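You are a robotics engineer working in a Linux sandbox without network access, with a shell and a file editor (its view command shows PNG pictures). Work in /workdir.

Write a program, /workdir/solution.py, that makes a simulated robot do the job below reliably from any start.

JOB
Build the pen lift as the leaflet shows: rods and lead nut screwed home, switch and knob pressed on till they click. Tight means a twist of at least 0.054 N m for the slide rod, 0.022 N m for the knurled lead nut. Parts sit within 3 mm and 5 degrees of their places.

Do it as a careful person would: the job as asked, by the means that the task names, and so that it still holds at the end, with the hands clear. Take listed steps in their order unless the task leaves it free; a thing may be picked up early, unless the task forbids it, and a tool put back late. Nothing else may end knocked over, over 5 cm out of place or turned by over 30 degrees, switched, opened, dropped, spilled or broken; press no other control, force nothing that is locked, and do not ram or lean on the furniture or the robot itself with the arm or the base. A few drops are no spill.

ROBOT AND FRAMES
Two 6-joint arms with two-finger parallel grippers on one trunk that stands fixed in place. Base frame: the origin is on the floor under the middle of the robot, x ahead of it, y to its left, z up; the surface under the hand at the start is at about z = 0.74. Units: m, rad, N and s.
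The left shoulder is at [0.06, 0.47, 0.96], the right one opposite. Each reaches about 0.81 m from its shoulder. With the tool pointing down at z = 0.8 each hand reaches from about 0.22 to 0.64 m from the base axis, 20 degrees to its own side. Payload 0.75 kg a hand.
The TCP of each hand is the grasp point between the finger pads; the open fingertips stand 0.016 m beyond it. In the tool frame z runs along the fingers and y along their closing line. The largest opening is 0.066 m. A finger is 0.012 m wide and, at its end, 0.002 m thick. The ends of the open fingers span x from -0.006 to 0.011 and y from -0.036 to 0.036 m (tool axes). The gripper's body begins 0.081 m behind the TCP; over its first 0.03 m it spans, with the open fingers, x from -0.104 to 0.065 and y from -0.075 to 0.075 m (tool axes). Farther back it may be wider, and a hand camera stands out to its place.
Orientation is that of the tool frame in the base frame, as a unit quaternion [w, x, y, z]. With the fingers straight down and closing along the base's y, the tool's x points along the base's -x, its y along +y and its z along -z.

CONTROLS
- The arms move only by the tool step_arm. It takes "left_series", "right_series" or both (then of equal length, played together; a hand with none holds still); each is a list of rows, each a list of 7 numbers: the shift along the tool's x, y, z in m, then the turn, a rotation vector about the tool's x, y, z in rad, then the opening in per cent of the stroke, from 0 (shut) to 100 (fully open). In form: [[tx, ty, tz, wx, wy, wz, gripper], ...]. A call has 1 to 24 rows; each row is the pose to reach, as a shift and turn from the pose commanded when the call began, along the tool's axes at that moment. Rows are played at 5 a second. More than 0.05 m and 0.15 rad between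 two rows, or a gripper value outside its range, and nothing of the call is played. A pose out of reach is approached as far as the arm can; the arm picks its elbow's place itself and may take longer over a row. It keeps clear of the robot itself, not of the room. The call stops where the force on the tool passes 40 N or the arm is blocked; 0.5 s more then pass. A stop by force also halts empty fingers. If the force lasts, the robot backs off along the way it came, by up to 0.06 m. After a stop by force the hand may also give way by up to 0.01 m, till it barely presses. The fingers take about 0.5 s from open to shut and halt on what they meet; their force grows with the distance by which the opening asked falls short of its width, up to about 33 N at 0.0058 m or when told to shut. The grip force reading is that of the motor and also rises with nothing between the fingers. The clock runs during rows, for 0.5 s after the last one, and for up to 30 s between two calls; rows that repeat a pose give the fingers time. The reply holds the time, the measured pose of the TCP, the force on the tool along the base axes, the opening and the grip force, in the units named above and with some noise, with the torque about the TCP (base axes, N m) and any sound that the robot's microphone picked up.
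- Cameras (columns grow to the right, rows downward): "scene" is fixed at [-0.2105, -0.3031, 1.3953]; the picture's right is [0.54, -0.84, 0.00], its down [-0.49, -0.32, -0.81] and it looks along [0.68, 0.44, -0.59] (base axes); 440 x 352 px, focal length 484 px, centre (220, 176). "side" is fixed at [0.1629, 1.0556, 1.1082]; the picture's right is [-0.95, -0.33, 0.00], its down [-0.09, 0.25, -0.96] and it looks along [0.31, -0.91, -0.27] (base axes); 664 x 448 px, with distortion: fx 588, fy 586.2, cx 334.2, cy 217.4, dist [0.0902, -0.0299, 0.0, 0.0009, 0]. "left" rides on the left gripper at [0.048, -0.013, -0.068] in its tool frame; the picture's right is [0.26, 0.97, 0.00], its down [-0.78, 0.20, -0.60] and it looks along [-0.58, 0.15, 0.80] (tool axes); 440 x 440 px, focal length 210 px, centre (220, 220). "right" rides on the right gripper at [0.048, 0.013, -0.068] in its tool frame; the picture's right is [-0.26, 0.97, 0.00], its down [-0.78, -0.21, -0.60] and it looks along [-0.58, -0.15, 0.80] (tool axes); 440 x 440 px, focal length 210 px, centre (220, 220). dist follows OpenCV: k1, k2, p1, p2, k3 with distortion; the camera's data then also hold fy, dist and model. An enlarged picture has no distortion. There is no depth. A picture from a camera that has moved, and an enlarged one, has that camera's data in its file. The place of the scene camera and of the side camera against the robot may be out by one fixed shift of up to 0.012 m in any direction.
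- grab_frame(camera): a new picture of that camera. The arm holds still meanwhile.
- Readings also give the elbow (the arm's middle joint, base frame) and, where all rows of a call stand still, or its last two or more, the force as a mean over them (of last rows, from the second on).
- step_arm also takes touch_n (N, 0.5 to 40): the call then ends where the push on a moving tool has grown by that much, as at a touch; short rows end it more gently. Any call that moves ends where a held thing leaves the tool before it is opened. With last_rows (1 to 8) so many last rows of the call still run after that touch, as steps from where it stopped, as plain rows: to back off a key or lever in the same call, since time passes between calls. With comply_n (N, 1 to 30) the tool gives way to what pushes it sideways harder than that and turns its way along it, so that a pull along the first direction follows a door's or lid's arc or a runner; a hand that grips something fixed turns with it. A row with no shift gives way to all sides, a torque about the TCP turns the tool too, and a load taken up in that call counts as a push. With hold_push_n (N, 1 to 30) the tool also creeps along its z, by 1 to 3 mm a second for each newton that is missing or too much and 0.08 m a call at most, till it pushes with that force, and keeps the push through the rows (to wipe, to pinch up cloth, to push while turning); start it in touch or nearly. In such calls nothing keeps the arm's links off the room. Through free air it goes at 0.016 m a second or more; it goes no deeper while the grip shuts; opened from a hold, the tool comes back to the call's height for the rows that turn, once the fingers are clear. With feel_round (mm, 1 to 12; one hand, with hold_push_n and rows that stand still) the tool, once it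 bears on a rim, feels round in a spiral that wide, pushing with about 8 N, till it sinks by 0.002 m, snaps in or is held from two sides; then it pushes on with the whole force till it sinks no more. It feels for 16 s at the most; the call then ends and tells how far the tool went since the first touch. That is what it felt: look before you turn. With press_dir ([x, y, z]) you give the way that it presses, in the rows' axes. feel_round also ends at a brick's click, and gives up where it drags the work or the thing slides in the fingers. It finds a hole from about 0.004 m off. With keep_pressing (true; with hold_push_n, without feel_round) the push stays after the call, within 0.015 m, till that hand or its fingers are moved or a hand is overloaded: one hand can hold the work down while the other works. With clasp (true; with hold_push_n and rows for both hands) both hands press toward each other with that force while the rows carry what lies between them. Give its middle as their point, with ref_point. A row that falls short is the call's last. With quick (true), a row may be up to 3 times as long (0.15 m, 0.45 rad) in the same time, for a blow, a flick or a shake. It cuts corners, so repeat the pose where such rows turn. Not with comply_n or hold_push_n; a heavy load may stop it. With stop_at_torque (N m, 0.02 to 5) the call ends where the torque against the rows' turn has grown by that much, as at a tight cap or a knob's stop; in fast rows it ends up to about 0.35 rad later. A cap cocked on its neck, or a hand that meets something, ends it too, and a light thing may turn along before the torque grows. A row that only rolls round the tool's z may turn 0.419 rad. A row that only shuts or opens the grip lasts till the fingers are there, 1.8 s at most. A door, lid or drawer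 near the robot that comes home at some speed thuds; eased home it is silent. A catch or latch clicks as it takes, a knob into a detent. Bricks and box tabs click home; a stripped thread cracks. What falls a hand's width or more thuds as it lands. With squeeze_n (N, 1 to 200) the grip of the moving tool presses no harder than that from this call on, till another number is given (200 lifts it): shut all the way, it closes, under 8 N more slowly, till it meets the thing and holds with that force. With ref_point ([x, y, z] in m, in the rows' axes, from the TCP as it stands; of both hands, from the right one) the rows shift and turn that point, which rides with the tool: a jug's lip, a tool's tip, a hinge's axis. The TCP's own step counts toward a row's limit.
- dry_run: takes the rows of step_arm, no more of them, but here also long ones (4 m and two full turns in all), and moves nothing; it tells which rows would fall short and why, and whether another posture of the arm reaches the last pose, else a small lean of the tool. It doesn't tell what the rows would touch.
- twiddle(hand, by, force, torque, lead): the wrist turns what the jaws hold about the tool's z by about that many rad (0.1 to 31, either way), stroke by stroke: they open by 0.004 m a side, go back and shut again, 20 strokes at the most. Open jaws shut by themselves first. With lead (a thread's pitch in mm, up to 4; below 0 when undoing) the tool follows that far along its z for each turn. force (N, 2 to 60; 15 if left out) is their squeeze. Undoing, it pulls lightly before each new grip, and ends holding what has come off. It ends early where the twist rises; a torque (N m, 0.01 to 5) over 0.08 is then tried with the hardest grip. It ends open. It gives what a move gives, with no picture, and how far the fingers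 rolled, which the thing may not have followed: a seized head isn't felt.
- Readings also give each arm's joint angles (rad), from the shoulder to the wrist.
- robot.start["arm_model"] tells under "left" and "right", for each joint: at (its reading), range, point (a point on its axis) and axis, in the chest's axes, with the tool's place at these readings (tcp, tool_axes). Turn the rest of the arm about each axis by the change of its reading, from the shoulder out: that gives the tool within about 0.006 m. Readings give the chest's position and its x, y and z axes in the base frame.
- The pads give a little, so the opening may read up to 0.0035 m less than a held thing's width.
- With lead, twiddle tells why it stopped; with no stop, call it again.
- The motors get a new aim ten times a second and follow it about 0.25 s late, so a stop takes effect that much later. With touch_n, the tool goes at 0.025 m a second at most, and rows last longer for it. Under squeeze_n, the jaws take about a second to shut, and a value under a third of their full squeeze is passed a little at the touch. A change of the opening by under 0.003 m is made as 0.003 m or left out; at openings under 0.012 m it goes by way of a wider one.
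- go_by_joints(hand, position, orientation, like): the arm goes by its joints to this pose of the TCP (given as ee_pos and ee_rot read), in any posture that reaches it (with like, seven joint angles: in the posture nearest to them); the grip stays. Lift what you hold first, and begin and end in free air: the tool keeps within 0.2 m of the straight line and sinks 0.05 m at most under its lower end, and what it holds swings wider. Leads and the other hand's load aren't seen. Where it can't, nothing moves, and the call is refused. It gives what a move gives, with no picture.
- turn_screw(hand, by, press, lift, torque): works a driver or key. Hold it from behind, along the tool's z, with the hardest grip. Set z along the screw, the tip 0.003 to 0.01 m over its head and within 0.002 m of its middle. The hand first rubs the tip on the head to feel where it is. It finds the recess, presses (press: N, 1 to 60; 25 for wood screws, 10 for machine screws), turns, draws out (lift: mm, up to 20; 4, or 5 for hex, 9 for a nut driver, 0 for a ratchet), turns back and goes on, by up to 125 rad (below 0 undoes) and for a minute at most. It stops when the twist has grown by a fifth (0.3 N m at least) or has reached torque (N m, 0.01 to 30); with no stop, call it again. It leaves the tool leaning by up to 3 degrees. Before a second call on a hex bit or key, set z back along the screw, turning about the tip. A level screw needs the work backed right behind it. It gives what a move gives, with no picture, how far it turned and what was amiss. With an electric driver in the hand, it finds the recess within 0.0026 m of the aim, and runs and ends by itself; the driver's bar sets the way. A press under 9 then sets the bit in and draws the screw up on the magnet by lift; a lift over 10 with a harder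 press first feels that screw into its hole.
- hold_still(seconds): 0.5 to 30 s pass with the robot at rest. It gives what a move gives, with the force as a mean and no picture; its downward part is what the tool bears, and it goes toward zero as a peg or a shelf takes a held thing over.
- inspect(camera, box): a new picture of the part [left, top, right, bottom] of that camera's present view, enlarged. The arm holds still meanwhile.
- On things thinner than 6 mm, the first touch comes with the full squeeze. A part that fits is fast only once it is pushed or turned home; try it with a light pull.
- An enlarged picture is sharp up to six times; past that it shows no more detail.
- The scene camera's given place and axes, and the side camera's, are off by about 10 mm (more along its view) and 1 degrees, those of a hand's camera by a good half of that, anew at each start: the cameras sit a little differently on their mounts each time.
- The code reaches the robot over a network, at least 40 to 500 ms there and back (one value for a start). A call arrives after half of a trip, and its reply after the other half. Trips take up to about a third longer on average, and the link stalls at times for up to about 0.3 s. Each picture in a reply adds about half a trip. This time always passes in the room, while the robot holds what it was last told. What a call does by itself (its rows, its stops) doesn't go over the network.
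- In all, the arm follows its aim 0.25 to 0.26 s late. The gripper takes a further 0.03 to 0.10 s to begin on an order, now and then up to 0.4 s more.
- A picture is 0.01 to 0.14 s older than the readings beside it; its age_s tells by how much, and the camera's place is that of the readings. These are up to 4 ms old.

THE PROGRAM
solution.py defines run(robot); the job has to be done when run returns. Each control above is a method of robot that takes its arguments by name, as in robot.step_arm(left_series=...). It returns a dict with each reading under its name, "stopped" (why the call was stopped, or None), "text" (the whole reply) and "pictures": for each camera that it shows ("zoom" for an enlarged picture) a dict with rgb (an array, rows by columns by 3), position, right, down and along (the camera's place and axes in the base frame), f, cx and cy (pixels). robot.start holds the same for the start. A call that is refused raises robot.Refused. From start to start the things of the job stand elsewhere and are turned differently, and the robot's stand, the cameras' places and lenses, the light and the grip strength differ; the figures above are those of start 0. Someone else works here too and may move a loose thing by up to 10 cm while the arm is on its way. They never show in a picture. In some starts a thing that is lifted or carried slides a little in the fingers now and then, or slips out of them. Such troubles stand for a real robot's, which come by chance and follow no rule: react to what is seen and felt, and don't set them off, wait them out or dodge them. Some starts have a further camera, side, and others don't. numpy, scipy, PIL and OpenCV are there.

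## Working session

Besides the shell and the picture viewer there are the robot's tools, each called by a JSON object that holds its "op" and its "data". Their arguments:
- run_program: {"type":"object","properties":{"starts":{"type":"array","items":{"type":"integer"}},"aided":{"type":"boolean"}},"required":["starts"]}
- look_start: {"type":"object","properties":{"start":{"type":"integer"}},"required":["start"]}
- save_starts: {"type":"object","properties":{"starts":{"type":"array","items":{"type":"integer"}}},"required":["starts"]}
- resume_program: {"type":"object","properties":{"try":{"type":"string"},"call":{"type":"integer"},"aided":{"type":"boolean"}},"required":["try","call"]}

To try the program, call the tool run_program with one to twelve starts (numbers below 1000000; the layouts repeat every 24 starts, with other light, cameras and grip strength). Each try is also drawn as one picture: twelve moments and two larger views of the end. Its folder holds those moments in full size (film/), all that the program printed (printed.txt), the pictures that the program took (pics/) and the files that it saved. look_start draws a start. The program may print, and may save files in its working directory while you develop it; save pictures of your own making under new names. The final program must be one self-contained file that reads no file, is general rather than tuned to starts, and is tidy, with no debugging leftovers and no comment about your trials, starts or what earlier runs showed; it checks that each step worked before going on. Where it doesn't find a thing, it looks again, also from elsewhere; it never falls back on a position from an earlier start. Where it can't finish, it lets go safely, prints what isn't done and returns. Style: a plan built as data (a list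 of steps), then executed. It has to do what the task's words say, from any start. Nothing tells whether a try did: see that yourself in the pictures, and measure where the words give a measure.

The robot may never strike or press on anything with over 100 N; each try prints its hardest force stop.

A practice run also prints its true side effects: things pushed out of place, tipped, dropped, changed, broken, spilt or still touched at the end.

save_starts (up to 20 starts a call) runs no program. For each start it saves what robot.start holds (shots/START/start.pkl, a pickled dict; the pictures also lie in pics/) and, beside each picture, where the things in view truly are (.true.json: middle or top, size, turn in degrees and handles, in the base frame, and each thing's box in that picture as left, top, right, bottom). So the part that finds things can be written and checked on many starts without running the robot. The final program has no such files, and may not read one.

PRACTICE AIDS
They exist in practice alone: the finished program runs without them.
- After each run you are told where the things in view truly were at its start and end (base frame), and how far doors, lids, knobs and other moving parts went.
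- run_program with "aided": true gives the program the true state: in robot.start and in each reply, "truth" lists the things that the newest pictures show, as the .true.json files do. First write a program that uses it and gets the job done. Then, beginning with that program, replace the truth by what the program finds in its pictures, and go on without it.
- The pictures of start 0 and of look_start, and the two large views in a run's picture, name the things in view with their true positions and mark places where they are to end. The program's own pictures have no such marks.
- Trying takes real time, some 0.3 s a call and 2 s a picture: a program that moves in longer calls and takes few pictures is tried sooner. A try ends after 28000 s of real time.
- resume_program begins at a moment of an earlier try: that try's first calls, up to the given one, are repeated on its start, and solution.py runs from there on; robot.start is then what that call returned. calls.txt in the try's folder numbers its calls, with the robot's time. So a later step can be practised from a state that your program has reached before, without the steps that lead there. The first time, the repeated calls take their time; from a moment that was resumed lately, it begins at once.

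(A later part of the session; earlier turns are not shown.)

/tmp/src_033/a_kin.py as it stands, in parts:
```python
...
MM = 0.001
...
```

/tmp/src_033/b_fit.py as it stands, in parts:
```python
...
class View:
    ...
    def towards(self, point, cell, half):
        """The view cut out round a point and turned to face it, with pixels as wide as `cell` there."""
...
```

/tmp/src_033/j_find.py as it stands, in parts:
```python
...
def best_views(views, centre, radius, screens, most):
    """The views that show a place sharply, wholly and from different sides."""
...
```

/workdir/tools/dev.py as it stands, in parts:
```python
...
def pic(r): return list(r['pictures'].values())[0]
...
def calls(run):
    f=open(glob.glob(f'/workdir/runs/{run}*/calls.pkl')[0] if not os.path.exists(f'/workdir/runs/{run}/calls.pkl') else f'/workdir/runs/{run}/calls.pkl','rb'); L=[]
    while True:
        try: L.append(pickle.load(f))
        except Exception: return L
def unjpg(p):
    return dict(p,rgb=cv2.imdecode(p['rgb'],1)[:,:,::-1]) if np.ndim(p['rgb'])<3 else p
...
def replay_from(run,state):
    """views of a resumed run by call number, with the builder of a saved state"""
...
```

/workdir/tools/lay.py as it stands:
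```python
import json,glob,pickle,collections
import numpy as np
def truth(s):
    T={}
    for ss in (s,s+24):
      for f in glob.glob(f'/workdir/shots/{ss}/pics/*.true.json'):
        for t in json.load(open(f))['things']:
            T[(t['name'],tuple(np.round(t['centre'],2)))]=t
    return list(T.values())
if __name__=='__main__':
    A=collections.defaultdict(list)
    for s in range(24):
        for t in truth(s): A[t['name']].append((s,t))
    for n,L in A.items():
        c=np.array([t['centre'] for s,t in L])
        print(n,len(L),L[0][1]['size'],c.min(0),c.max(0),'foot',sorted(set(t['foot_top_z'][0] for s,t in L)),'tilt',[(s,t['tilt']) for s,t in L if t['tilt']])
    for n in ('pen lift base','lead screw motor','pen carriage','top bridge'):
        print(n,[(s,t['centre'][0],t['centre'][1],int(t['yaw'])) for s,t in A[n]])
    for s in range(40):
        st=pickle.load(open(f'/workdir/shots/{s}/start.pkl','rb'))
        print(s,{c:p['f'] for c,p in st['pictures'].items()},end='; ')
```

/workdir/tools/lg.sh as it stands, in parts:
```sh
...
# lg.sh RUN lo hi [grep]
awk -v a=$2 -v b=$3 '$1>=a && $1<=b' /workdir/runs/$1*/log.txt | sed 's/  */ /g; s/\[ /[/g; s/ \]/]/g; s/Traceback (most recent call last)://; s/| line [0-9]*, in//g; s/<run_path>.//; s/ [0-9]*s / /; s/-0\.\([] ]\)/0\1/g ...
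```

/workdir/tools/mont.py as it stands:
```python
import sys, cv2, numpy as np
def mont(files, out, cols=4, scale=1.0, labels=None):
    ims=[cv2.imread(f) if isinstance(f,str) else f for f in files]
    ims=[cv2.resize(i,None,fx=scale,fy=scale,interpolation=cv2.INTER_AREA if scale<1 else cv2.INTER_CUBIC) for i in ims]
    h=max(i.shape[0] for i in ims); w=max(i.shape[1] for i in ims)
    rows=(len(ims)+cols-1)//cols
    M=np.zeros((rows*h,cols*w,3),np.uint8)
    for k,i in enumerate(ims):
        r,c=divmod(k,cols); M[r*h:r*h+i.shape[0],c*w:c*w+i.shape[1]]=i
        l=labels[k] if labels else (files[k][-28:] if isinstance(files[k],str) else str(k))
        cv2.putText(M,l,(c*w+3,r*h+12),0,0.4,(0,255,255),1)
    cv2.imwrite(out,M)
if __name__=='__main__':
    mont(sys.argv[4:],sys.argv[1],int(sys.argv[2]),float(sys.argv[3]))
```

```bash
cd /workdir && cat src/d_arm.py; cat exp/rec.py; cat tools/dev.py
```

```text
# ---------------------------------------------------------------- one arm

class Trouble(Exception):
    """A move or a check did not go as it should; `thing` is a part whose place is now in doubt."""

    def __init__(self, what, thing=None):
        super().__init__(what)
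        self.thing = thing


class GivingUp(Exception):
    """Trying again would not help."""


def picture_pose(picture):
    return frame(picture["position"], nearest_rotation(np.array([picture[k] for k in ("right", "down", "along")]).T))


class Arm:
    """An arm with its hand camera. Poses are true ones: the joint readings plus calibrated offsets."""
    # How far a joint rests from its aim (sag) and lags behind it (slack), in rad; the shoulder's grow with its load.
    SAG = np.array([0.0, 3.0, 7.0, 0.0, 1.0, 0.0]) * 1e-3
    SLACK = np.array([2.8, 8.5, 8.5, 3.2, 4.0, 3.0]) * 1e-3
    LOAD_SAG, LOAD_SLACK = np.eye(6)[1] * 3.0e-3, np.eye(6)[1] * 1.85e-3
    STIFFNESS = np.array([180.0, 180.0, 240.0, 65.0, 65.0, 65.0])

    def __init__(self, robot, hand):
        self.robot, self.hand = robot, hand
        self.kin = Kinematics(robot.start, hand)
        self.offsets = np.zeros(6)
        self.bias = np.zeros((2, 6))
        self.opening, self.clicked, self.mat = STROKE, False, None
        self.take(robot.start)
        self.aim, self.aim_known = self.q, False
        picture = robot.start["pictures"][hand]
        self.given_mount, self.pictures = inv(self.reading) @ picture_pose(picture), 1
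        self.mount, self.mount_support = fit_camera_mount(picture, self.given_mount, self.width)
        self.whole, self.whole_width = View(picture, self.mount), None
        self.load, self.push = None, 0.0

    def take(self, reply):
        w, x, y, z = reply[self.hand + "_ee_rot"]
        self.reply = reply
        self.clicked |= any(sound in str(reply.get("heard")) for sound in ("snap", "click"))
        self.reading = frame(reply[self.hand + "_ee_pos"], Rotation.from_quat([x, y, z, w]).as_matrix())
        self.width = reply[self.hand + "_gripper_width"]
        q = self.kin.inverse(self.reading)
        self.q = np.array(reply[self.hand + "_joint angles"])[self.kin.JOINTS] if q is None else q

    def pose_at(self, q):
        return self.kin.forward(q + self.offsets)

    @property
    def pose(self):
        return self.pose_at(self.q)

    def joints_for(self, pose, stretch=0.985):
        """Joint readings at which the tool truly has this pose, or None if the arm can't hold it well."""
        q = self.kin.inverse(pose, stretch)
        if q is None or q[4] < 0.2 or abs(q[3]) > 2.0:
            return None
        q, margin = q - self.offsets, 0.025 + min(2 * (1 - stretch), 0.05)
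        return q if np.all(q > self.kin.low + margin) and np.all(q < self.kin.high - margin) else None

    def reach(self, pose):
        q = self.joints_for(pose, 0.997)
        if q is None:
            raise Trouble(f"the {self.hand} arm can't reach there")
        return q

    def lag(self, q, direction):
        """Reading minus aim for joints that last moved in this direction (-1 to 1 each)."""
        T, points, _ = self.kin.chain(q)
        levers = (np.array([points[2], points[3], points[3] + 0.09 * T[:3, 2]]) - points[0])
        load = 9.81 * np.dot([0.75, 0.35, 0.8], levers @ heading(self.kin.side * q[0]))
        learnt = (self.bias[0] * (1 - direction) + self.bias[1] * (1 + direction)) / 2
        return self.SAG + self.LOAD_SAG * load - direction * (self.SLACK + self.LOAD_SLACK * load) + learnt

    def aim_for(self, q, direction, push):
        """The motors' aim that holds these readings while the tool presses down with `push` newtons."""
        down = push - (self.load.kind.weight if self.load else 0.0)
        return q - self.lag(q, direction) - down * self.kin.jacobian(q)[2] / self.STIFFNESS

    def restate_aim(self):
        """Tells the motors an absolute aim again; needed in free air at the start and after a stop."""
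        aim = self.q - self.lag(self.q, 0)
        T = self.kin.forward(aim)
        x, y, z, w = Rotation.from_matrix(T[:3, :3]).as_quat().tolist()
        self.take(self.robot.go_by_joints(hand=self.hand, position=T[:3, 3].tolist(), orientation=[w, x, y, z],
                                          like=np.insert(aim, 2, 0).tolist()))
        self.aim, self.aim_known = aim, True

    def play(self, aims, **options):
        """Sends the motors through these aims; between distant ones they speed up and slow down gently."""
        rows, most = [self.aim], 0.41 if options.get("quick") else 0.14
        for aim in aims:
            for count in range(1, 200):
                pace = np.minimum(np.minimum(np.arange(count) + 1, count - np.arange(count)) / 3, 1)
                if np.abs(aim - rows[-1])[:3].max() > 0.22 * pace.sum():
                    continue
                between = rows[-1] + np.outer(np.r_[0, np.cumsum(pace)] / pace.sum(), aim - rows[-1])
                poses = [self.kin.forward(q) for q in between]
                steps = [inv(a) @ b for a, b in zip(poses, poses[1:])]
                if all(norm(T[:3, 3]) < 0.042 and np.trace(T) > 2 + 2 * np.cos(most) for T in steps):
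                    break
            rows += list(between[1:])
        for first in range(1, len(rows), 24):
            back = inv(self.kin.forward(self.aim))
            steps = [back @ self.kin.forward(aim) for aim in rows[first:first + 24]]
            series = [[*T[:3, 3].tolist(), *turn_vector(T[:3, :3]).tolist(), 100 * self.opening / STROKE]
                      for T in steps]
            self.take(self.robot.step_arm(**{self.hand + "_series": series}, **options))
            self.aim = rows[first + len(steps) - 1]
            halt = self.reply["stopped"] or next((why for key, why in self.reply.items() if "out of reach" in key), None)
            if halt:
                self.aim, self.aim_known, self.push = self.q - self.lag(self.q, 0), False, 0.0
                raise Trouble(f"the {self.hand} arm was stopped: {halt}")

    def follow(self, path, learn=True, push=0.0, **options):
        """Moves through joint readings, taking up the joints' slack first and easing into the last one."""
        path = [self.q, *path]
        last = path[-1] - path[-2]
        directions = [np.clip((b - a) / 0.0008, -1, 1) for a, b in zip(path, path[1:])]
        under_way = min(push, self.push)
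        aims = [self.aim_for(self.q, 0, force) for force in np.arange(self.push - 4, under_way, -4)]
        aims += [self.aim_for(self.q, 0.85 * directions[0], under_way)]
        aims += [self.aim_for(q, d, under_way) for q, d in zip(path[1:], directions)]
        size = max(np.abs(last).max(), 1e-6)
        aims[-1:] = [aims[-1] - last * min(share, most / size) for share, most in ((0.4, 0.03), (0.1, 0.006), (0, 0))]
        aims += [self.aim_for(path[-1], directions[-1], force)
                 for force in np.linspace(under_way, push, 1 + int(np.ceil((push - under_way) / 1.5)))[1:]]
        self.push = push
        self.play(aims, **options)
        if learn:
            miss = np.clip(self.q - path[-1], -0.008, 0.008)
            self.bias += 0.12 * miss * np.abs(directions[-1]) + 0.25 * miss * np.clip(
                [-directions[-1], directions[-1]], 0, 1)

    def line_to(self, pose, step=12 * MM):
        here = self.pose
        n = int(max(norm(pose[:3, 3] - here[:3, 3]) / step,
                    norm(turn_vector(pose[:3, :3] @ here[:3, :3].T)) / 0.12)) + 1
        return [self.reach(blend(here, pose, (i + 1) / n)) for i in range(n)]

    def glide(self, pose, learn=True, step=12 * MM, push=0.0):
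        self.follow(self.line_to(pose, step), learn, push)

    def settle(self, pose, point=PADS, within=0.5 * MM, tries=6):
        """Moves to a pose and corrects until the given point of the tool is where it belongs.

        Joints that stick jump over small corrections; then the hand backs off and comes in again.
        """
        def miss():
            return apply(pose, point) - apply(self.pose, point)

        def check(limit):
            if norm(miss() * [1, 1, 0.5]) > limit:
                self.bias = bias
                raise Trouble(f"the {self.hand} hand is held up by something")

        bias, back = self.bias.copy(), blend(pose, self.pose, 12 * MM / max(norm(miss()), 12 * MM))
        self.glide(pose)
        first = miss()
        for _ in range(tries):
            check(10 * MM)
            if norm(miss() * [1, 1, 0.5]) > within:
                skew = norm(turn_vector(pose[:3, :3] @ self.pose[:3, :3].T))
                self.glide(pose if skew > 0.015 else shifted(self.pose, miss()))
        if norm(miss()) > 2.3 * within and norm((back - pose)[:3, 3]) > 5 * MM:
            log("back off", first / MM, miss() / MM)  #D
            self.bias = bias
            self.glide(back, False)
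            self.glide(shifted(pose, first), False)
            log("came in", miss() / MM)  #D
        check(4 * MM)

    def press_until_click(self, pose, most):
        """Bears down harder and harder at a pose, up to `most` newtons, and eases off again."""
        q = self.reach(pose)
        downward = -np.clip(self.kin.jacobian(q)[2] / 0.1, -1, 1)
        try:
            while not self.clicked and self.push < most:
                forces = np.linspace(self.push, min(self.push + 3, most), 4)
                self.push = forces[-1]
                self.play([self.aim_for(q, downward, force) for force in forces])
                log("pressed", self.push, (self.pose - pose)[:3, 3] / MM, self.reply["left_ft_force"])  #D
        except Trouble:
            fail()  #D
            self.restate_aim()
        self.follow([self.q], False)

    def grip(self, opening, **options):
        self.opening = float(np.clip(opening, 0, STROKE))
        self.play([self.aim] * 3, **options)

    def look(self, point=None, radius=None):
        """A picture from the hand camera: the whole view, or enlarged round a point."""
        if point is None:
            return self.view_of(self.robot.grab_frame(camera=self.hand)["pictures"][self.hand])
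        return self.look_at(point[None], radius)

    def lens(self, pose=None):
        """The camera's whole view as it would be at a tool pose."""
        if self.whole_width != self.width:
            self.whole.pose, self.whole_width = self.mount, self.width
            self.whole.free = free_of_fingers(self.whole, self.width)
        return self.whole.seen_from((self.pose if pose is None else pose) @ self.mount)

    def look_at(self, points, margin):
        lens = self.lens()
        uv = np.vstack([lens.project(points + side * margin * unit(np.cross(points - lens.pose[:3, 3], axis)))
                        for axis in lens.pose[:3, :2].T for side in (-1, 1)])
        uv = np.clip(uv, 0, lens.size)
        return self.look_in((uv.min(0) + uv.max(0)) / 2, np.ptp(uv, axis=0).max())

    def look_in(self, centre, side):
        full = self.whole.size.min()
        side = int(np.clip(side, full / 6 + 1, full - 2))
        left, top = np.clip(np.asarray(centre) - side / 2, 0, full - side).astype(int).tolist()
        return self.view_of(self.robot.inspect(camera=self.hand,
                                               box=[left, top, left + side, top + side])["pictures"]["zoom"])

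    def view_of(self, picture):
        given = picture_pose(picture)
        self.pictures += 1
        self.given_mount = blend(self.given_mount, inv(self.reading) @ given, 1 / self.pictures)
        q = self.kin.inverse(given @ inv(self.given_mount))
        self.q = self.q if q is None else q
        view = View(picture, self.mount)
        view.free = free_of_fingers(view, self.width)
        view.arm, view.q, view.pose = self, self.q, self.pose @ self.mount
        return view

import pickle, os, traceback, resource
np.set_printoptions(precision=1,suppress=True,linewidth=200)
REC=None
class Rec:
    """dev only: logs every call and reply"""
    def __init__(s, robot):
        global REC; REC=s
        s.r=robot; s.start=robot.start; s.Refused=robot.Refused; s.tag=''; s.n=0; s.clock=0; s.last=robot.start; s.truth=[]
        s.f=open('calls.pkl','wb'); pickle.dump(('start','',{},robot.start),s.f); s.log=open('log.txt','w'); os.makedirs('dbg',exist_ok=True)
    def __getattr__(s,name):
        def call(**kw):
            r=getattr(s.r,name)(**kw); s.n+=1; s.last=r; s.clock=r.get('clock',s.clock); s.truth=r.get('truth') or s.truth
            q=dict(r); q['pictures']={k:dict(p,rgb=cv2.imencode('.jpg',np.asarray(p['rgb'])[:,:,::-1],[cv2.IMWRITE_JPEG_QUALITY,97,cv2.IMWRITE_JPEG_SAMPLING_FACTOR,cv2.IMWRITE_JPEG_SAMPLING_FACTOR_444])[1]) for k,p in (r.get('pictures') or {}).items()}
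            pickle.dump((name,s.tag,kw,q),s.f); s.f.flush()
            extra={k:v for k,v in r.items() if not k.startswith(('left_','right_','chest','left joints','right joints','stopped in','stops so far')) and k not in('text','clock','truth','pictures','arm_model') and v}
            if extra: log('   **',name,extra)
            return r
        return call
def log(*a):
    t=' '.join('%.2f'%x if isinstance(x,(float,np.floating)) else str(x) for x in a)
    if REC is None: print(t)
    else: REC.log.write('%d %ds %s\n'%(REC.n,REC.clock,t)); REC.log.flush()
def show(tag,view,shape,fit,guess):
    loc=apply(inv(fit.pose),fit.pivot) if hasattr(fit,'pivot') else np.zeros(3)
    log(tag,'sup %.2f n %d'%(fit.support,fit.count),(apply(fit.pose,loc)-apply(guess,loc))/MM,np.degrees(turn_vector(fit.pose[:3,:3]@guess[:3,:3].T)))
    im=view.rgb[:,:,::-1].copy()
    for u in visible_edges(view,shape,fit.pose)[2]: cv2.circle(im,tuple((u*16).astype(int).tolist()),8,(255,0,255),-1,cv2.LINE_AA,4)
    if REC: pickle.dump((REC.n,tag,view.pose,guess,fit.pose,fit.support),open('fits.pkl','ab'))
    if REC: cv2.imwrite('dbg/%04d_%s.jpg'%(REC.n,tag.replace(' ','_')),im)
    else: SHOWN.append((tag,im))
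SHOWN=[]; TOLD={}
KINDS={k.name:k for k in list(globals().values()) if isinstance(k,Kind)}
def state_of(B):
    b=B.bench
    return dict(arms=[{k:v for k,v in a.__dict__.items() if isinstance(v,(np.ndarray,float,int,bool,np.bool_))}|dict(load=b.things.index(a.load) if a.load else None) for a in B.arms],
        things=[(t.kind.name,{k:v for k,v in t.__dict__.items() if k!='kind'}) for t in b.things],fix=[p for s,p in b.fixtures],planned=[p for s,p in b.planned],start=B.robot.start,
        bench={k:v for k,v in b.__dict__.items() if isinstance(v,(np.ndarray,float)) or k=='emptied'},extra={k:v for k,v in B.__dict__.items() if isinstance(v,(np.ndarray,float))})
def save(B,name):
    pickle.dump(state_of(B),open('state_%s.pkl'%name,'wb')); log('SAVED',name,'at call',REC.n,'cpu %d mem %d'%(time.process_time(),resource.getrusage(0).ru_maxrss/1e3))
def restore(robot,path):
    S=pickle.load(open(path,'rb')); now=robot.start; robot.start=S['start']; B=Builder(robot); b=B.bench; b.__dict__.update(S['bench']); B.__dict__.update(S['extra'])
    b.fixtures=list(zip([holder_board_shape(),peg_board_shape(),leaflet_shape()],S['fix']))
    for n,d in S['things']:
        t=Thing(KINDS[n],None); t.__dict__.update(d); b.things.append(t)
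    b.base=b.fitted(BASE)[0]; b.planned=[(b.assembly(PLAN),p) for p in S.get('planned',[])]
    for a,d in zip(B.arms,S['arms']):
        a.__dict__.update(d); a.load=None if d['load'] is None else b.things[d['load']]; a.whole_width=None
        if now and 'left_ee_pos' in now: a.take(now)
    return B
def told(*names):
    for t in REC.truth:
        if any(n in t['name'] for n in names) and TOLD.get((t['name'],*t['centre']))!=t['yaw']:
            TOLD[(t['name'],*t['centre'])]=t['yaw']; log('   true',t['name'],t['centre'],t['yaw'],'tilt',t['tilt'],t['foot_top_z'])
def peek(B,point,r=0.06,cams=('scene','side')):
    for c in cams:
        p=B.robot.start['pictures'].get(c)
        if not p: continue
        v=View(p,picture_pose(p)); u=v.project(point); h=max(r*v.f/v.depth(point),30)
        box=[int(max(0,u[0]-h)),int(max(0,u[1]-h)),int(min(v.size[0],u[0]+h)),int(min(v.size[1],u[1]+h))]
        if min(box[2]-box[0],box[3]-box[1])<20: continue
        cv2.imwrite('dbg/%04d_%s.jpg'%(REC.n+1,c),np.asarray(REC.inspect(camera=c,box=box)['pictures']['zoom']['rgb'])[:,:,::-1])
def fail():
    log(' | '.join(l.strip() for l in traceback.format_exc().split('\n') if l.strip() and not l.startswith('    ')).replace('File "solution.py", ',''))
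import sys,pickle,glob,json,os
sys.path.insert(0,'/workdir/tools')
for _f in sorted(glob.glob('/workdir/src/*.py')): exec(compile(open(_f).read(),_f,'exec'))
from mont import mont
exec(open("/workdir/exp/rec.py").read())
np.set_printoptions(precision=2,suppress=True,linewidth=200)
def campose(p):
    U,_,V=np.linalg.svd(np.array([p['right'],p['down'],p['along']]).T); return frame(p['position'],U@V)
def pic(r): return list(r['pictures'].values())[0]
def draw(view,items,s=2,screens=()):
    im=cv2.resize(view.rgb[:,:,::-1],None,fx=s,fy=s,interpolation=cv2.INTER_CUBIC)
    cols=[(255,0,255),(0,255,255),(255,255,0),(0,255,0)]
    for k,(sh,T) in enumerate(items):
        _,_,uv,_=visible_edges(view,sh,T,screens)
        for u in uv: cv2.circle(im,tuple((((u+.5)*s-.5)*16).astype(int).tolist()),10 if s<2 else 16,cols[k%4],-1,cv2.LINE_AA,4)
    return im
def ortho(view,T,x0,x1,y0,y1,z,res):
    X,Y=np.meshgrid(np.arange(x0,x1,res),np.arange(y1,y0,-res))
    uv=view.project(apply(T,np.stack([X,Y,0*X+z],-1)*MM)).astype(np.float32)
    im=cv2.remap(view.rgb[:,:,::-1].copy(),uv,None,cv2.INTER_CUBIC)
    g=10 if res>0.1 else 2
    if res>0.4: g=20
    for x in range(int(np.ceil(x0/g))*g,x1,g):
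        for y in range(int(np.ceil(y0/g))*g,y1,g):
            cv2.circle(im,(int((x-x0)/res),int((y1-y)/res)),2 if x%(5*g)==0 and y%(5*g)==0 else 1,(0,0,255) if x==0 or y==0 else (255,255,0),-1)
    return im
def calls(run):
    f=open(glob.glob(f'/workdir/runs/{run}*/calls.pkl')[0] if not os.path.exists(f'/workdir/runs/{run}/calls.pkl') else f'/workdir/runs/{run}/calls.pkl','rb'); L=[]
    while True:
        try: L.append(pickle.load(f))
        except Exception: return L
def unjpg(p):
    return dict(p,rgb=cv2.imdecode(p['rgb'],1)[:,:,::-1]) if np.ndim(p['rgb'])<3 else p
def readpose(r,h):
    q=r[h+'_ee_rot']; return frame(r[h+'_ee_pos'],Rotation.from_quat([*q[1:],q[0]]).as_matrix())
from plot import plot,grid
NOM=dict(left=np.array([13,1,6,-47,-11,-5])*1e-3,right=np.array([-6,1.4,4.5,22,-3,15])*1e-3)
class Fake:
    def __init__(s,st): s.start=st
def replay(run,nominal=False,upto=None):
    """arms and hand views (with .index, .tag) of a recorded run"""
    L=calls(run)[:upto]; A={h:Arm(Fake(L[0][3]),h) for h in ('left','right')}; V=[]
    if nominal:
        for h in A: A[h].offsets=NOM[h].copy()
    for i,(n,t,kw,r) in enumerate(L):
        if n in('grab_frame','inspect'):
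            if kw['camera'] in A: v=A[kw['camera']].view_of(unjpg(pic(r))); v.index,v.tag=i,t; V.append(v)
        else:
            for a in A.values(): a.take(r)
    return A,V,L
from lay import truth
def surveyed(s):
    C=pickle.load(open('/workdir/view/cal.pkl','rb'))[s]; A,V,L=replay(f'013_start{s}' if s<12 else f'015_start{s}')
    for a,o,m in zip(A.values(),C[0],C[2]): a.offsets,a.mount=o,m
    for v in V: v.pose=v.arm.pose_at(v.q)@v.arm.mount
    return A,V,C[1]
def tinted(s):
    A,V,P=surveyed(s)
    for a in A.values(): a.mat=mat_hue([v for v in V if v.arm is a])
    return A,[tint(v) for v in V],P
def replay_from(run,state):
    """views of a resumed run by call number, with the builder of a saved state"""
    B=restore(Fake(None),f'/workdir/runs/{state}.pkl'); A={a.hand:a for a in B.arms}; V={}
    for i,(n,t,kw,r) in enumerate(calls(run)):
        if n in('grab_frame','inspect'):
            if kw['camera'] in A: V[i]=A[kw['camera']].view_of(unjpg(pic(r))); V[i].width=A[kw['camera']].width
        elif 'left_ee_pos' in r:
            for a in A.values(): a.take(r)
    return B,V
exec(open("/workdir/exp/aid.py").read())
def benched(s):
    A,V,P=tinted(s); b=Bench(); b.level=P[0][2,3]
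    b.fixtures=[(holder_board_shape(),P[0]),(peg_board_shape(),P[1]),(leaflet_shape(),pickle.load(open('/workdir/view/leaflet.pkl','rb'))[s])]
    b.bare=votes(V[::2],[patches(v,'mat') for v in V[::2]],table_grid(.005,b.level))>.6
    return A,V,b
def found(s,b):
    b.things=[Thing(KINDS[n],T) for n,T in pickle.load(open(f'/workdir/view/found{s}.pkl','rb'))]; b.base=b.things[0]; return b.things
```

```bash
cd /workdir && for s in 105 111 112 119; do echo == $s; grep -n -E "DROPPED|found|Trouble|GivingUp" runs/033_start$s/log.txt | sed 's/Traceback.*| \(solution\.\)\?\(Trouble\|GivingUp\)/ \2/' | cut -c1-140 | awk '/DROPPED/{f=1} f' | head -9; ls runs/033_start$s | tr '\n' ' '; done; cat tools/dbg.py; cat tools/t_find.py | head -40
```

```text
== 105
32:175 321s DROPPED slide rod [453.3 211.  973.4]
33:175 321s Traceback (most recent call last): | line 2261, in attempt | line 2349, in fit_part | line 2134, in line_up | line 1901, in trav
34:204 372s found slide rod 0.96;
35:208 383s found slide rod 0.98;
66:290 552s Traceback (most recent call last): | line 2261, in attempt | line 2343, in fit_part | line 2216, in choose | <run_path>.Trouble:
67:310 593s found slide rod 0.99;
68:314 601s found slide rod 1.00;
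69:314 601s Traceback (most recent call last): | line 2261, in attempt | line 2343, in fit_part | line 2216, in choose | <run_path>.Trouble:
70:331 639s found slide rod 0.99;
calls.pkl calls.txt dbg film film.png fits.pkl log.txt pics printed.txt solution.py state_0.pkl state_1.pkl state_2.pkl state_s.pkl == 111
341:874 1764s DROPPED weight [433.  238.5 883.6]
342:874 1764s Traceback (most recent call last): | line 2261, in attempt | line 2349, in fit_part | line 2134, in line_up | line 1901, in tr
343:905 1822s found weight 1.14;
344:910 1838s found weight 1.16;
345:910 1838s Traceback (most recent call last): | line 2261, in attempt | line 2343, in fit_part | line 2216, in choose | <run_path>.Troubl
346:937 1906s found weight 0.96;
347:942 1922s found weight 1.17;
348:942 1922s Traceback (most recent call last): | line 2261, in attempt | line 2343, in fit_part | line 2216, in choose | <run_path>.Troubl
349:969 1990s found weight 0.96;
calls.pkl calls.txt dbg film film.png fits.pkl log.txt pics printed.txt solution.py state_0.pkl state_1.pkl state_10.pkl state_11.pkl state_12.pkl state_13.pkl state_14.pkl state_15.pkl state_16.pkl state_2.pkl state_3.pkl state_4.pkl state_5.pkl state_6.pkl state_7.pkl state_8.pkl state_9.pkl state_s.pkl == 112
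34:187 413s DROPPED slide rod [466.2 107.9 861.1]
35:187 413s Traceback (most recent call last): | line 2261, in attempt | line 2349, in fit_part | line 2134, in line_up | line 1901, in trav
36:212 465s found
37:269 570s found slide rod 0.00;
38:273 580s found slide rod 0.00;
70:421 888s found slide rod 0.00; slide rod 0.00;
71:431 918s found slide rod 0.00; slide rod 0.00;
72:431 918s Traceback (most recent call last): | line 2525, in run | line 2261, in attempt | line 2342, in fit_part | <run_path>.GivingUp: n
calls.pkl calls.txt dbg film film.png fits.pkl log.txt pics printed.txt solution.py state_0.pkl state_1.pkl state_2.pkl state_s.pkl == 119
16:136 286s DROPPED motor [566.4 419.8 845.8]
17:136 286s Traceback (most recent call last): | line 2261, in attempt | line 2349, in fit_part | line 2134, in line_up | line 1901, in trav
18:152 311s found
19:209 416s found motor 0.00; motor 0.00;
20:214 441s found motor 0.00;
21:222 470s found
22:279 576s found motor 0.00; motor 0.00;
23:286 604s found motor 0.00; motor 0.00;
24:294 633s found motor 0.00;
calls.pkl calls.txt dbg film film.png fits.pkl log.txt pics printed.txt solution.py state_0.pkl state_s.pkl # dbg.py RUN cols scale [lo hi | pattern...]
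import sys,glob,os
sys.path.insert(0,'/workdir/tools'); from mont import mont
if os.path.exists('/workdir/view/m.png'): os.remove('/workdir/view/m.png')
F=sorted(glob.glob(f'/workdir/runs/{sys.argv[1]}/dbg/*.jpg') or glob.glob(f'/workdir/runs/{sys.argv[1]}*/dbg/*.jpg')); A=sys.argv[4:]
num=lambda f:int(os.path.basename(f)[:4])
def ok(f,a):
    if ':' in a: lo,hi=map(int,a.split(':')); return lo<=num(f)<=hi
    return num(f)==int(a) if a.isdigit() else a in os.path.basename(f)
if A: F=[f for f in F if any(ok(f,a) for a in A)]
F=F[:60]
import cv2
def sq(f):
    im=cv2.imread(f); h,w=im.shape[:2]; m=min(h,w); return cv2.resize(im[(h-m)//2:(h+m)//2,(w-m)//2:(w+m)//2],(440,440))
mont([sq(f) for f in F],'/workdir/view/m.png',int(sys.argv[2]),float(sys.argv[3]),[f.split('start')[1].split('/')[0]+' '+os.path.basename(f)[:-4] for f in F])
exec(open('/workdir/tools/dev.py').read()); cv2.setNumThreads(1)
for s in map(int,sys.argv[1:]):
    A,V,b=benched(s); T=truth(s); t0=time.time(); D=find_parts(V,b); out=[]; t0=time.time()-t0
    for th in b.things:
        k=th.kind; c=apply(th.pose,k.shape.bounds.mean(0)); cand=[t for t in T if NAMES[t['name']] is k]; tilt=np.degrees(tilt_of(th.pose))
        foot=(apply(th.pose,k.shape.skin)[:,2].min()-b.level)/MM; txt='%s %.2f/%d r%d %s t%d z%.0f'%(k.name,*th.score,tilt,foot)
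        if cand:
            t=min(cand,key=lambda t:norm(c[:2]-t['centre'][:2])); d=norm(c[:2]-t['centre'][:2])/MM
            if d<15: T.remove(t)
            if d>15 or abs(tilt-t['tilt'])>3 or abs(foot-(t['foot_top_z'][0]-.74)/MM)>2.5 or th.score[0]<(.65 if k.name in HOLDERS else .85): out.append(txt+' [d%d t%d z%.0f]'%(d,t['tilt'],(t['foot_top_z'][0]-.74)/MM))
        elif tilt>1 or th.score[0]<.85 or k not in (SWITCH,KNOB): out.append(txt+str(c[:2]))
    miss=[k.name+str([x.middle[:2].round(2).tolist() for x in D if x.kind is k][:2]) for g in SEARCH_ORDER for k in g if b.lacks(k)]
    print(s,'%ds %dMB'%(t0,resource.getrusage(0).ru_maxrss/1e3),' | '.join(out),'MISS' if miss else '',*miss,*[(t['name'],t['centre'][:2],t['tilt']) for t in T],flush=True)
    pickle.dump([(t.kind.name,t.pose) for t in b.things],open(f'view/found{s}.pkl','wb'))
```

```bash
cd /workdir && ls runs/033_start105/film runs/033_start112/dbg | tr '\n' ' ' | cut -c1-900; cat > /tmp/v.py <<'E'
exec(open('/workdir/tools/dev.py').read())
ims=[];lab=[]
for s,idx in ((105,(310,312,314)),(111,(905,908,910)),(112,(212,271,273)),(119,(211,214,286))):
    L=calls(f'033_start{s}')
    for i in idx:
        while not L[i][3]['pictures']: i-=1
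        ims.append(cv2.resize(unjpg(pic(L[i][3]))['rgb'][:,:,::-1],(440,440))); lab.append(f'{s} {i}')
mont(ims,'/workdir/view/m.png',6,0.6,lab)
E
python3 /tmp/v.py
```

```text
runs/033_start105/film: 00_0s.png 01_43s.png 02_74s.png 03_150s.png 04_242s.png 05_303s.png 06_423s.png 07_524s.png 08_726s.png 09_998s.png 10_1107s.png 11_1231s.png  runs/033_start112/dbg: 0129_hover_knob.jpg 0136_held_knob.jpg 0139_held_knob.jpg 0146_front.jpg 0149_hover_motor.jpg 0157_held_motor.jpg 0160_held_motor.jpg 0161_whole.jpg 0162_mouth_motor.jpg 0174_front.jpg 0175_placed_motor.jpg 0178_hover_slide_rod.jpg 0183_held_slide_rod.jpg 0188_scene.jpg 0276_hover_slide_rod.jpg 0284_held_slide_rod.jpg 0287_held_slide_rod.jpg 0288_mouth_slide_rod.jpg 0298_drift_slide_rod.jpg 0305_drift_slide_rod.jpg 0312_drift_slide_rod.jpg 0319_drift_slide_rod.jpg 0325_drift_slide_rod.jpg 0332_drift_slide_rod.jpg 0339_drift_slide_rod.jpg 0362_front.jpg 0363_placed_slide_rod.jpg 
```

View /workdir/view/m.png

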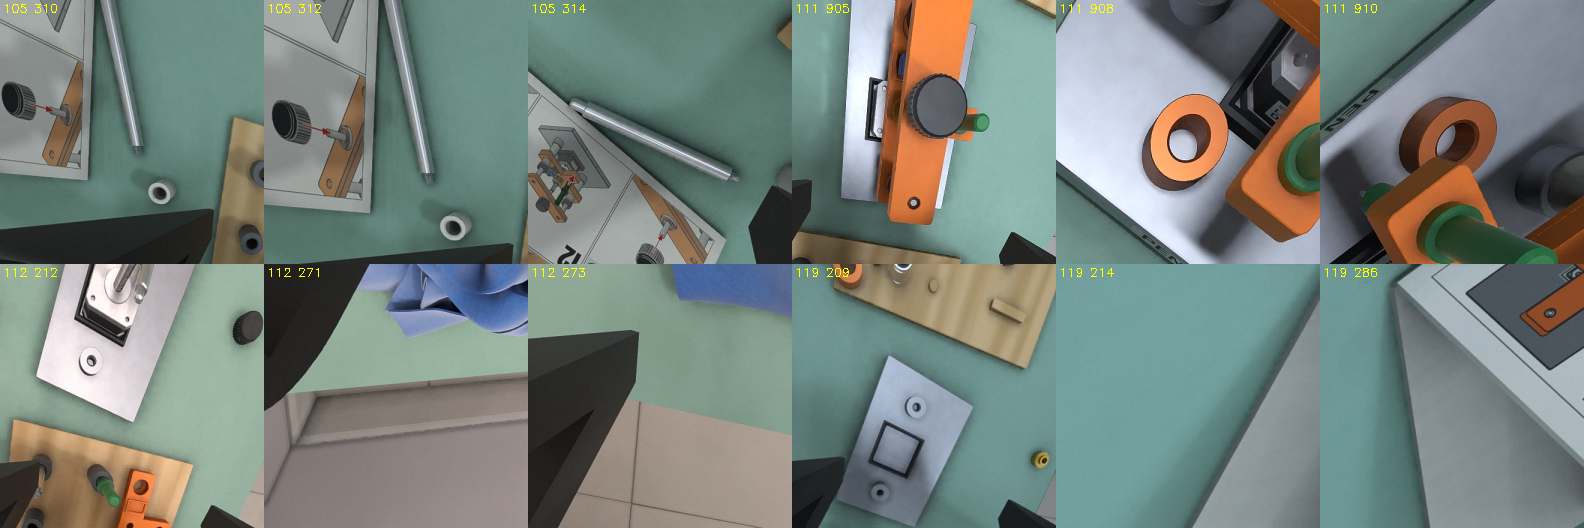

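```bash
cd /workdir && cat > /tmp/v.py <<'E'
exec(open('/workdir/tools/dev.py').read())
ims=[];lab=[]
for s,st,p,rng in ((112,'state_1',(0.459,0.057,0.77),(190,270)),(119,'state_0',(0.463,0.405,0.77),(140,210))):
    B,V=replay_from(f'033_start{s}',f'033_start{s}/{st}')
    W=[v for i,v in V.items() if rng[0]<=i<=rng[1]]
    for v in best_views(W,np.array(p),0.06,[],4):
        c=v.towards(np.array(p),0.5*MM,220)
        ims.append(cv2.resize(c.rgb[:,:,::-1],(440,440))); lab.append(f'{s}')
mont(ims,'/workdir/view/m.png',4,0.8,lab)
E
python3 /tmp/v.py
```

```text
(no output)
```

View /workdir/view/m.png

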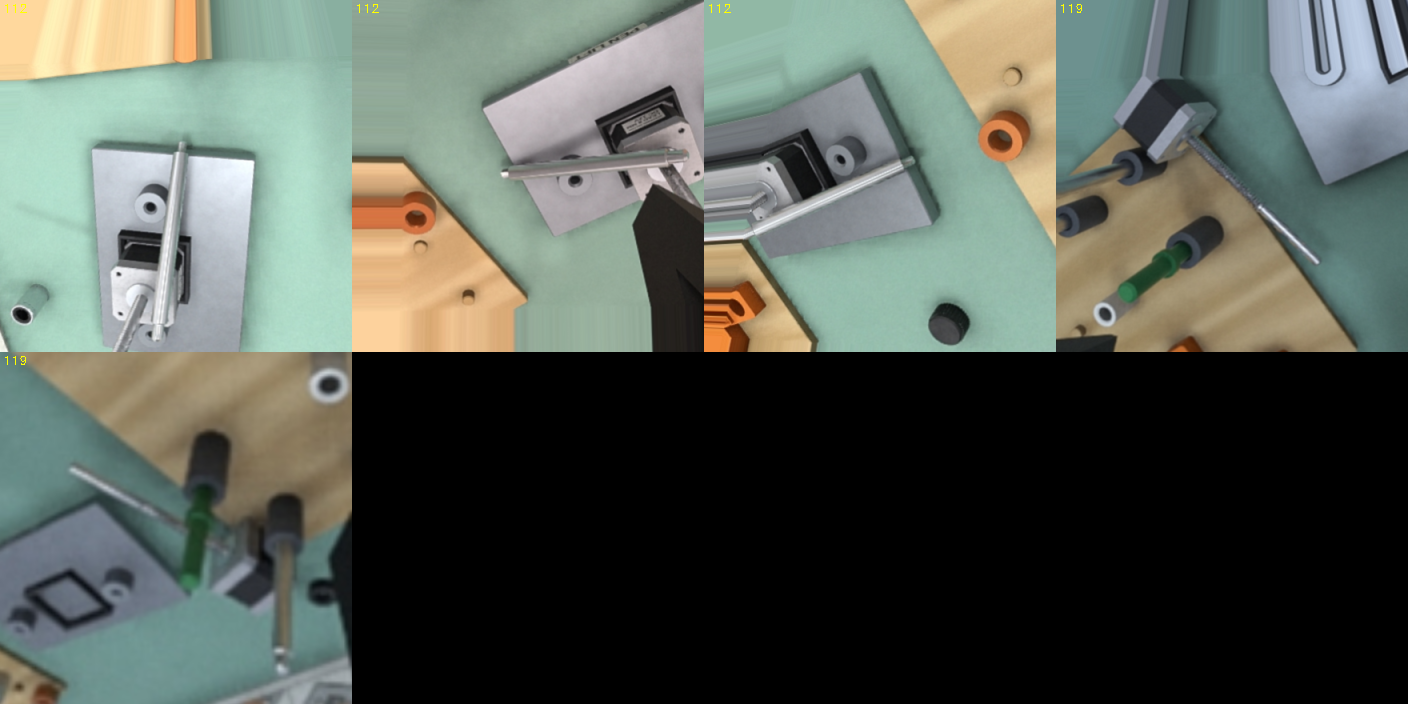

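```bash
cd /workdir && grep -H -E "slipped|does not sit|not between|not in its place|not where" runs/0[23]*/printed.txt | sed 's/runs.//;s/.printed.txt:Trying again//' | sort | uniq -c | awk '{$1=$1};1' | head -70; ls runs | grep -E "^0(2[5-9]|3)" | tr '\n' ' '
```

```text
1 026_start49: the motor is not in its place.
1 026_start52: the slide rod is not where it was.
1 028_start74: the switch is not in its place.
1 028_start78/printed.txt:Stopping: the lead nut is not where it was. Not fitted: lead nut, switch, bumper, bumper, bridge, red bearing, knob, pen, weight.
8 028_start78: the lead nut is not between the fingers.
2 028_start78: the lead nut is not where it was.
1 028_start82/printed.txt:Stopping: the slide rod is not where it was. Not fitted: slide rod, stop sleeve, stop sleeve, carriage, linear bearing, linear bearing, lead nut, switch, bumper, bumper, bridge, red bearing, knob, pen, weight.
1 028_start82: the slide rod is not between the fingers.
1 028_start82: the slide rod is not in its place.
12 028_start82: the slide rod is not where it was.
1 028_start84/printed.txt:Stopping: the linear bearing is not between the fingers. Not fitted: linear bearing, lead nut, switch, bumper, bumper, bridge, red bearing, knob, pen, weight.
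4 028_start84: the linear bearing is not between the fingers.
1 028_start84: the linear bearing is not where it was.
1 030_start99: the lead nut is not where it was.
1 031_start108: the lead nut is not where it was.
1 032_start104: the switch is not in its place.
1 032_start107: the lead nut is not where it was.
1 032_start110: the switch is not in its place.
1 032_start122: the slide rod has slipped out of the fingers.
1 032_start122: the switch is not where it was.
025_start0 026_start49 026_start52 027_start52 028_start72 028_start74 028_start77 028_start78 028_start82 028_start84 029_start0 030_start100 030_start103 030_start97 030_start99 031_start101 031_start102 031_start106 031_start108 031_start114 031_start124 031_start96 031_start98 032_start104 032_start107 032_start110 032_start115 032_start116 032_start117 032_start118 032_start122 033_start105 033_start109 033_start111 033_start112 033_start113 033_start119 033_start121 033_start127 
```

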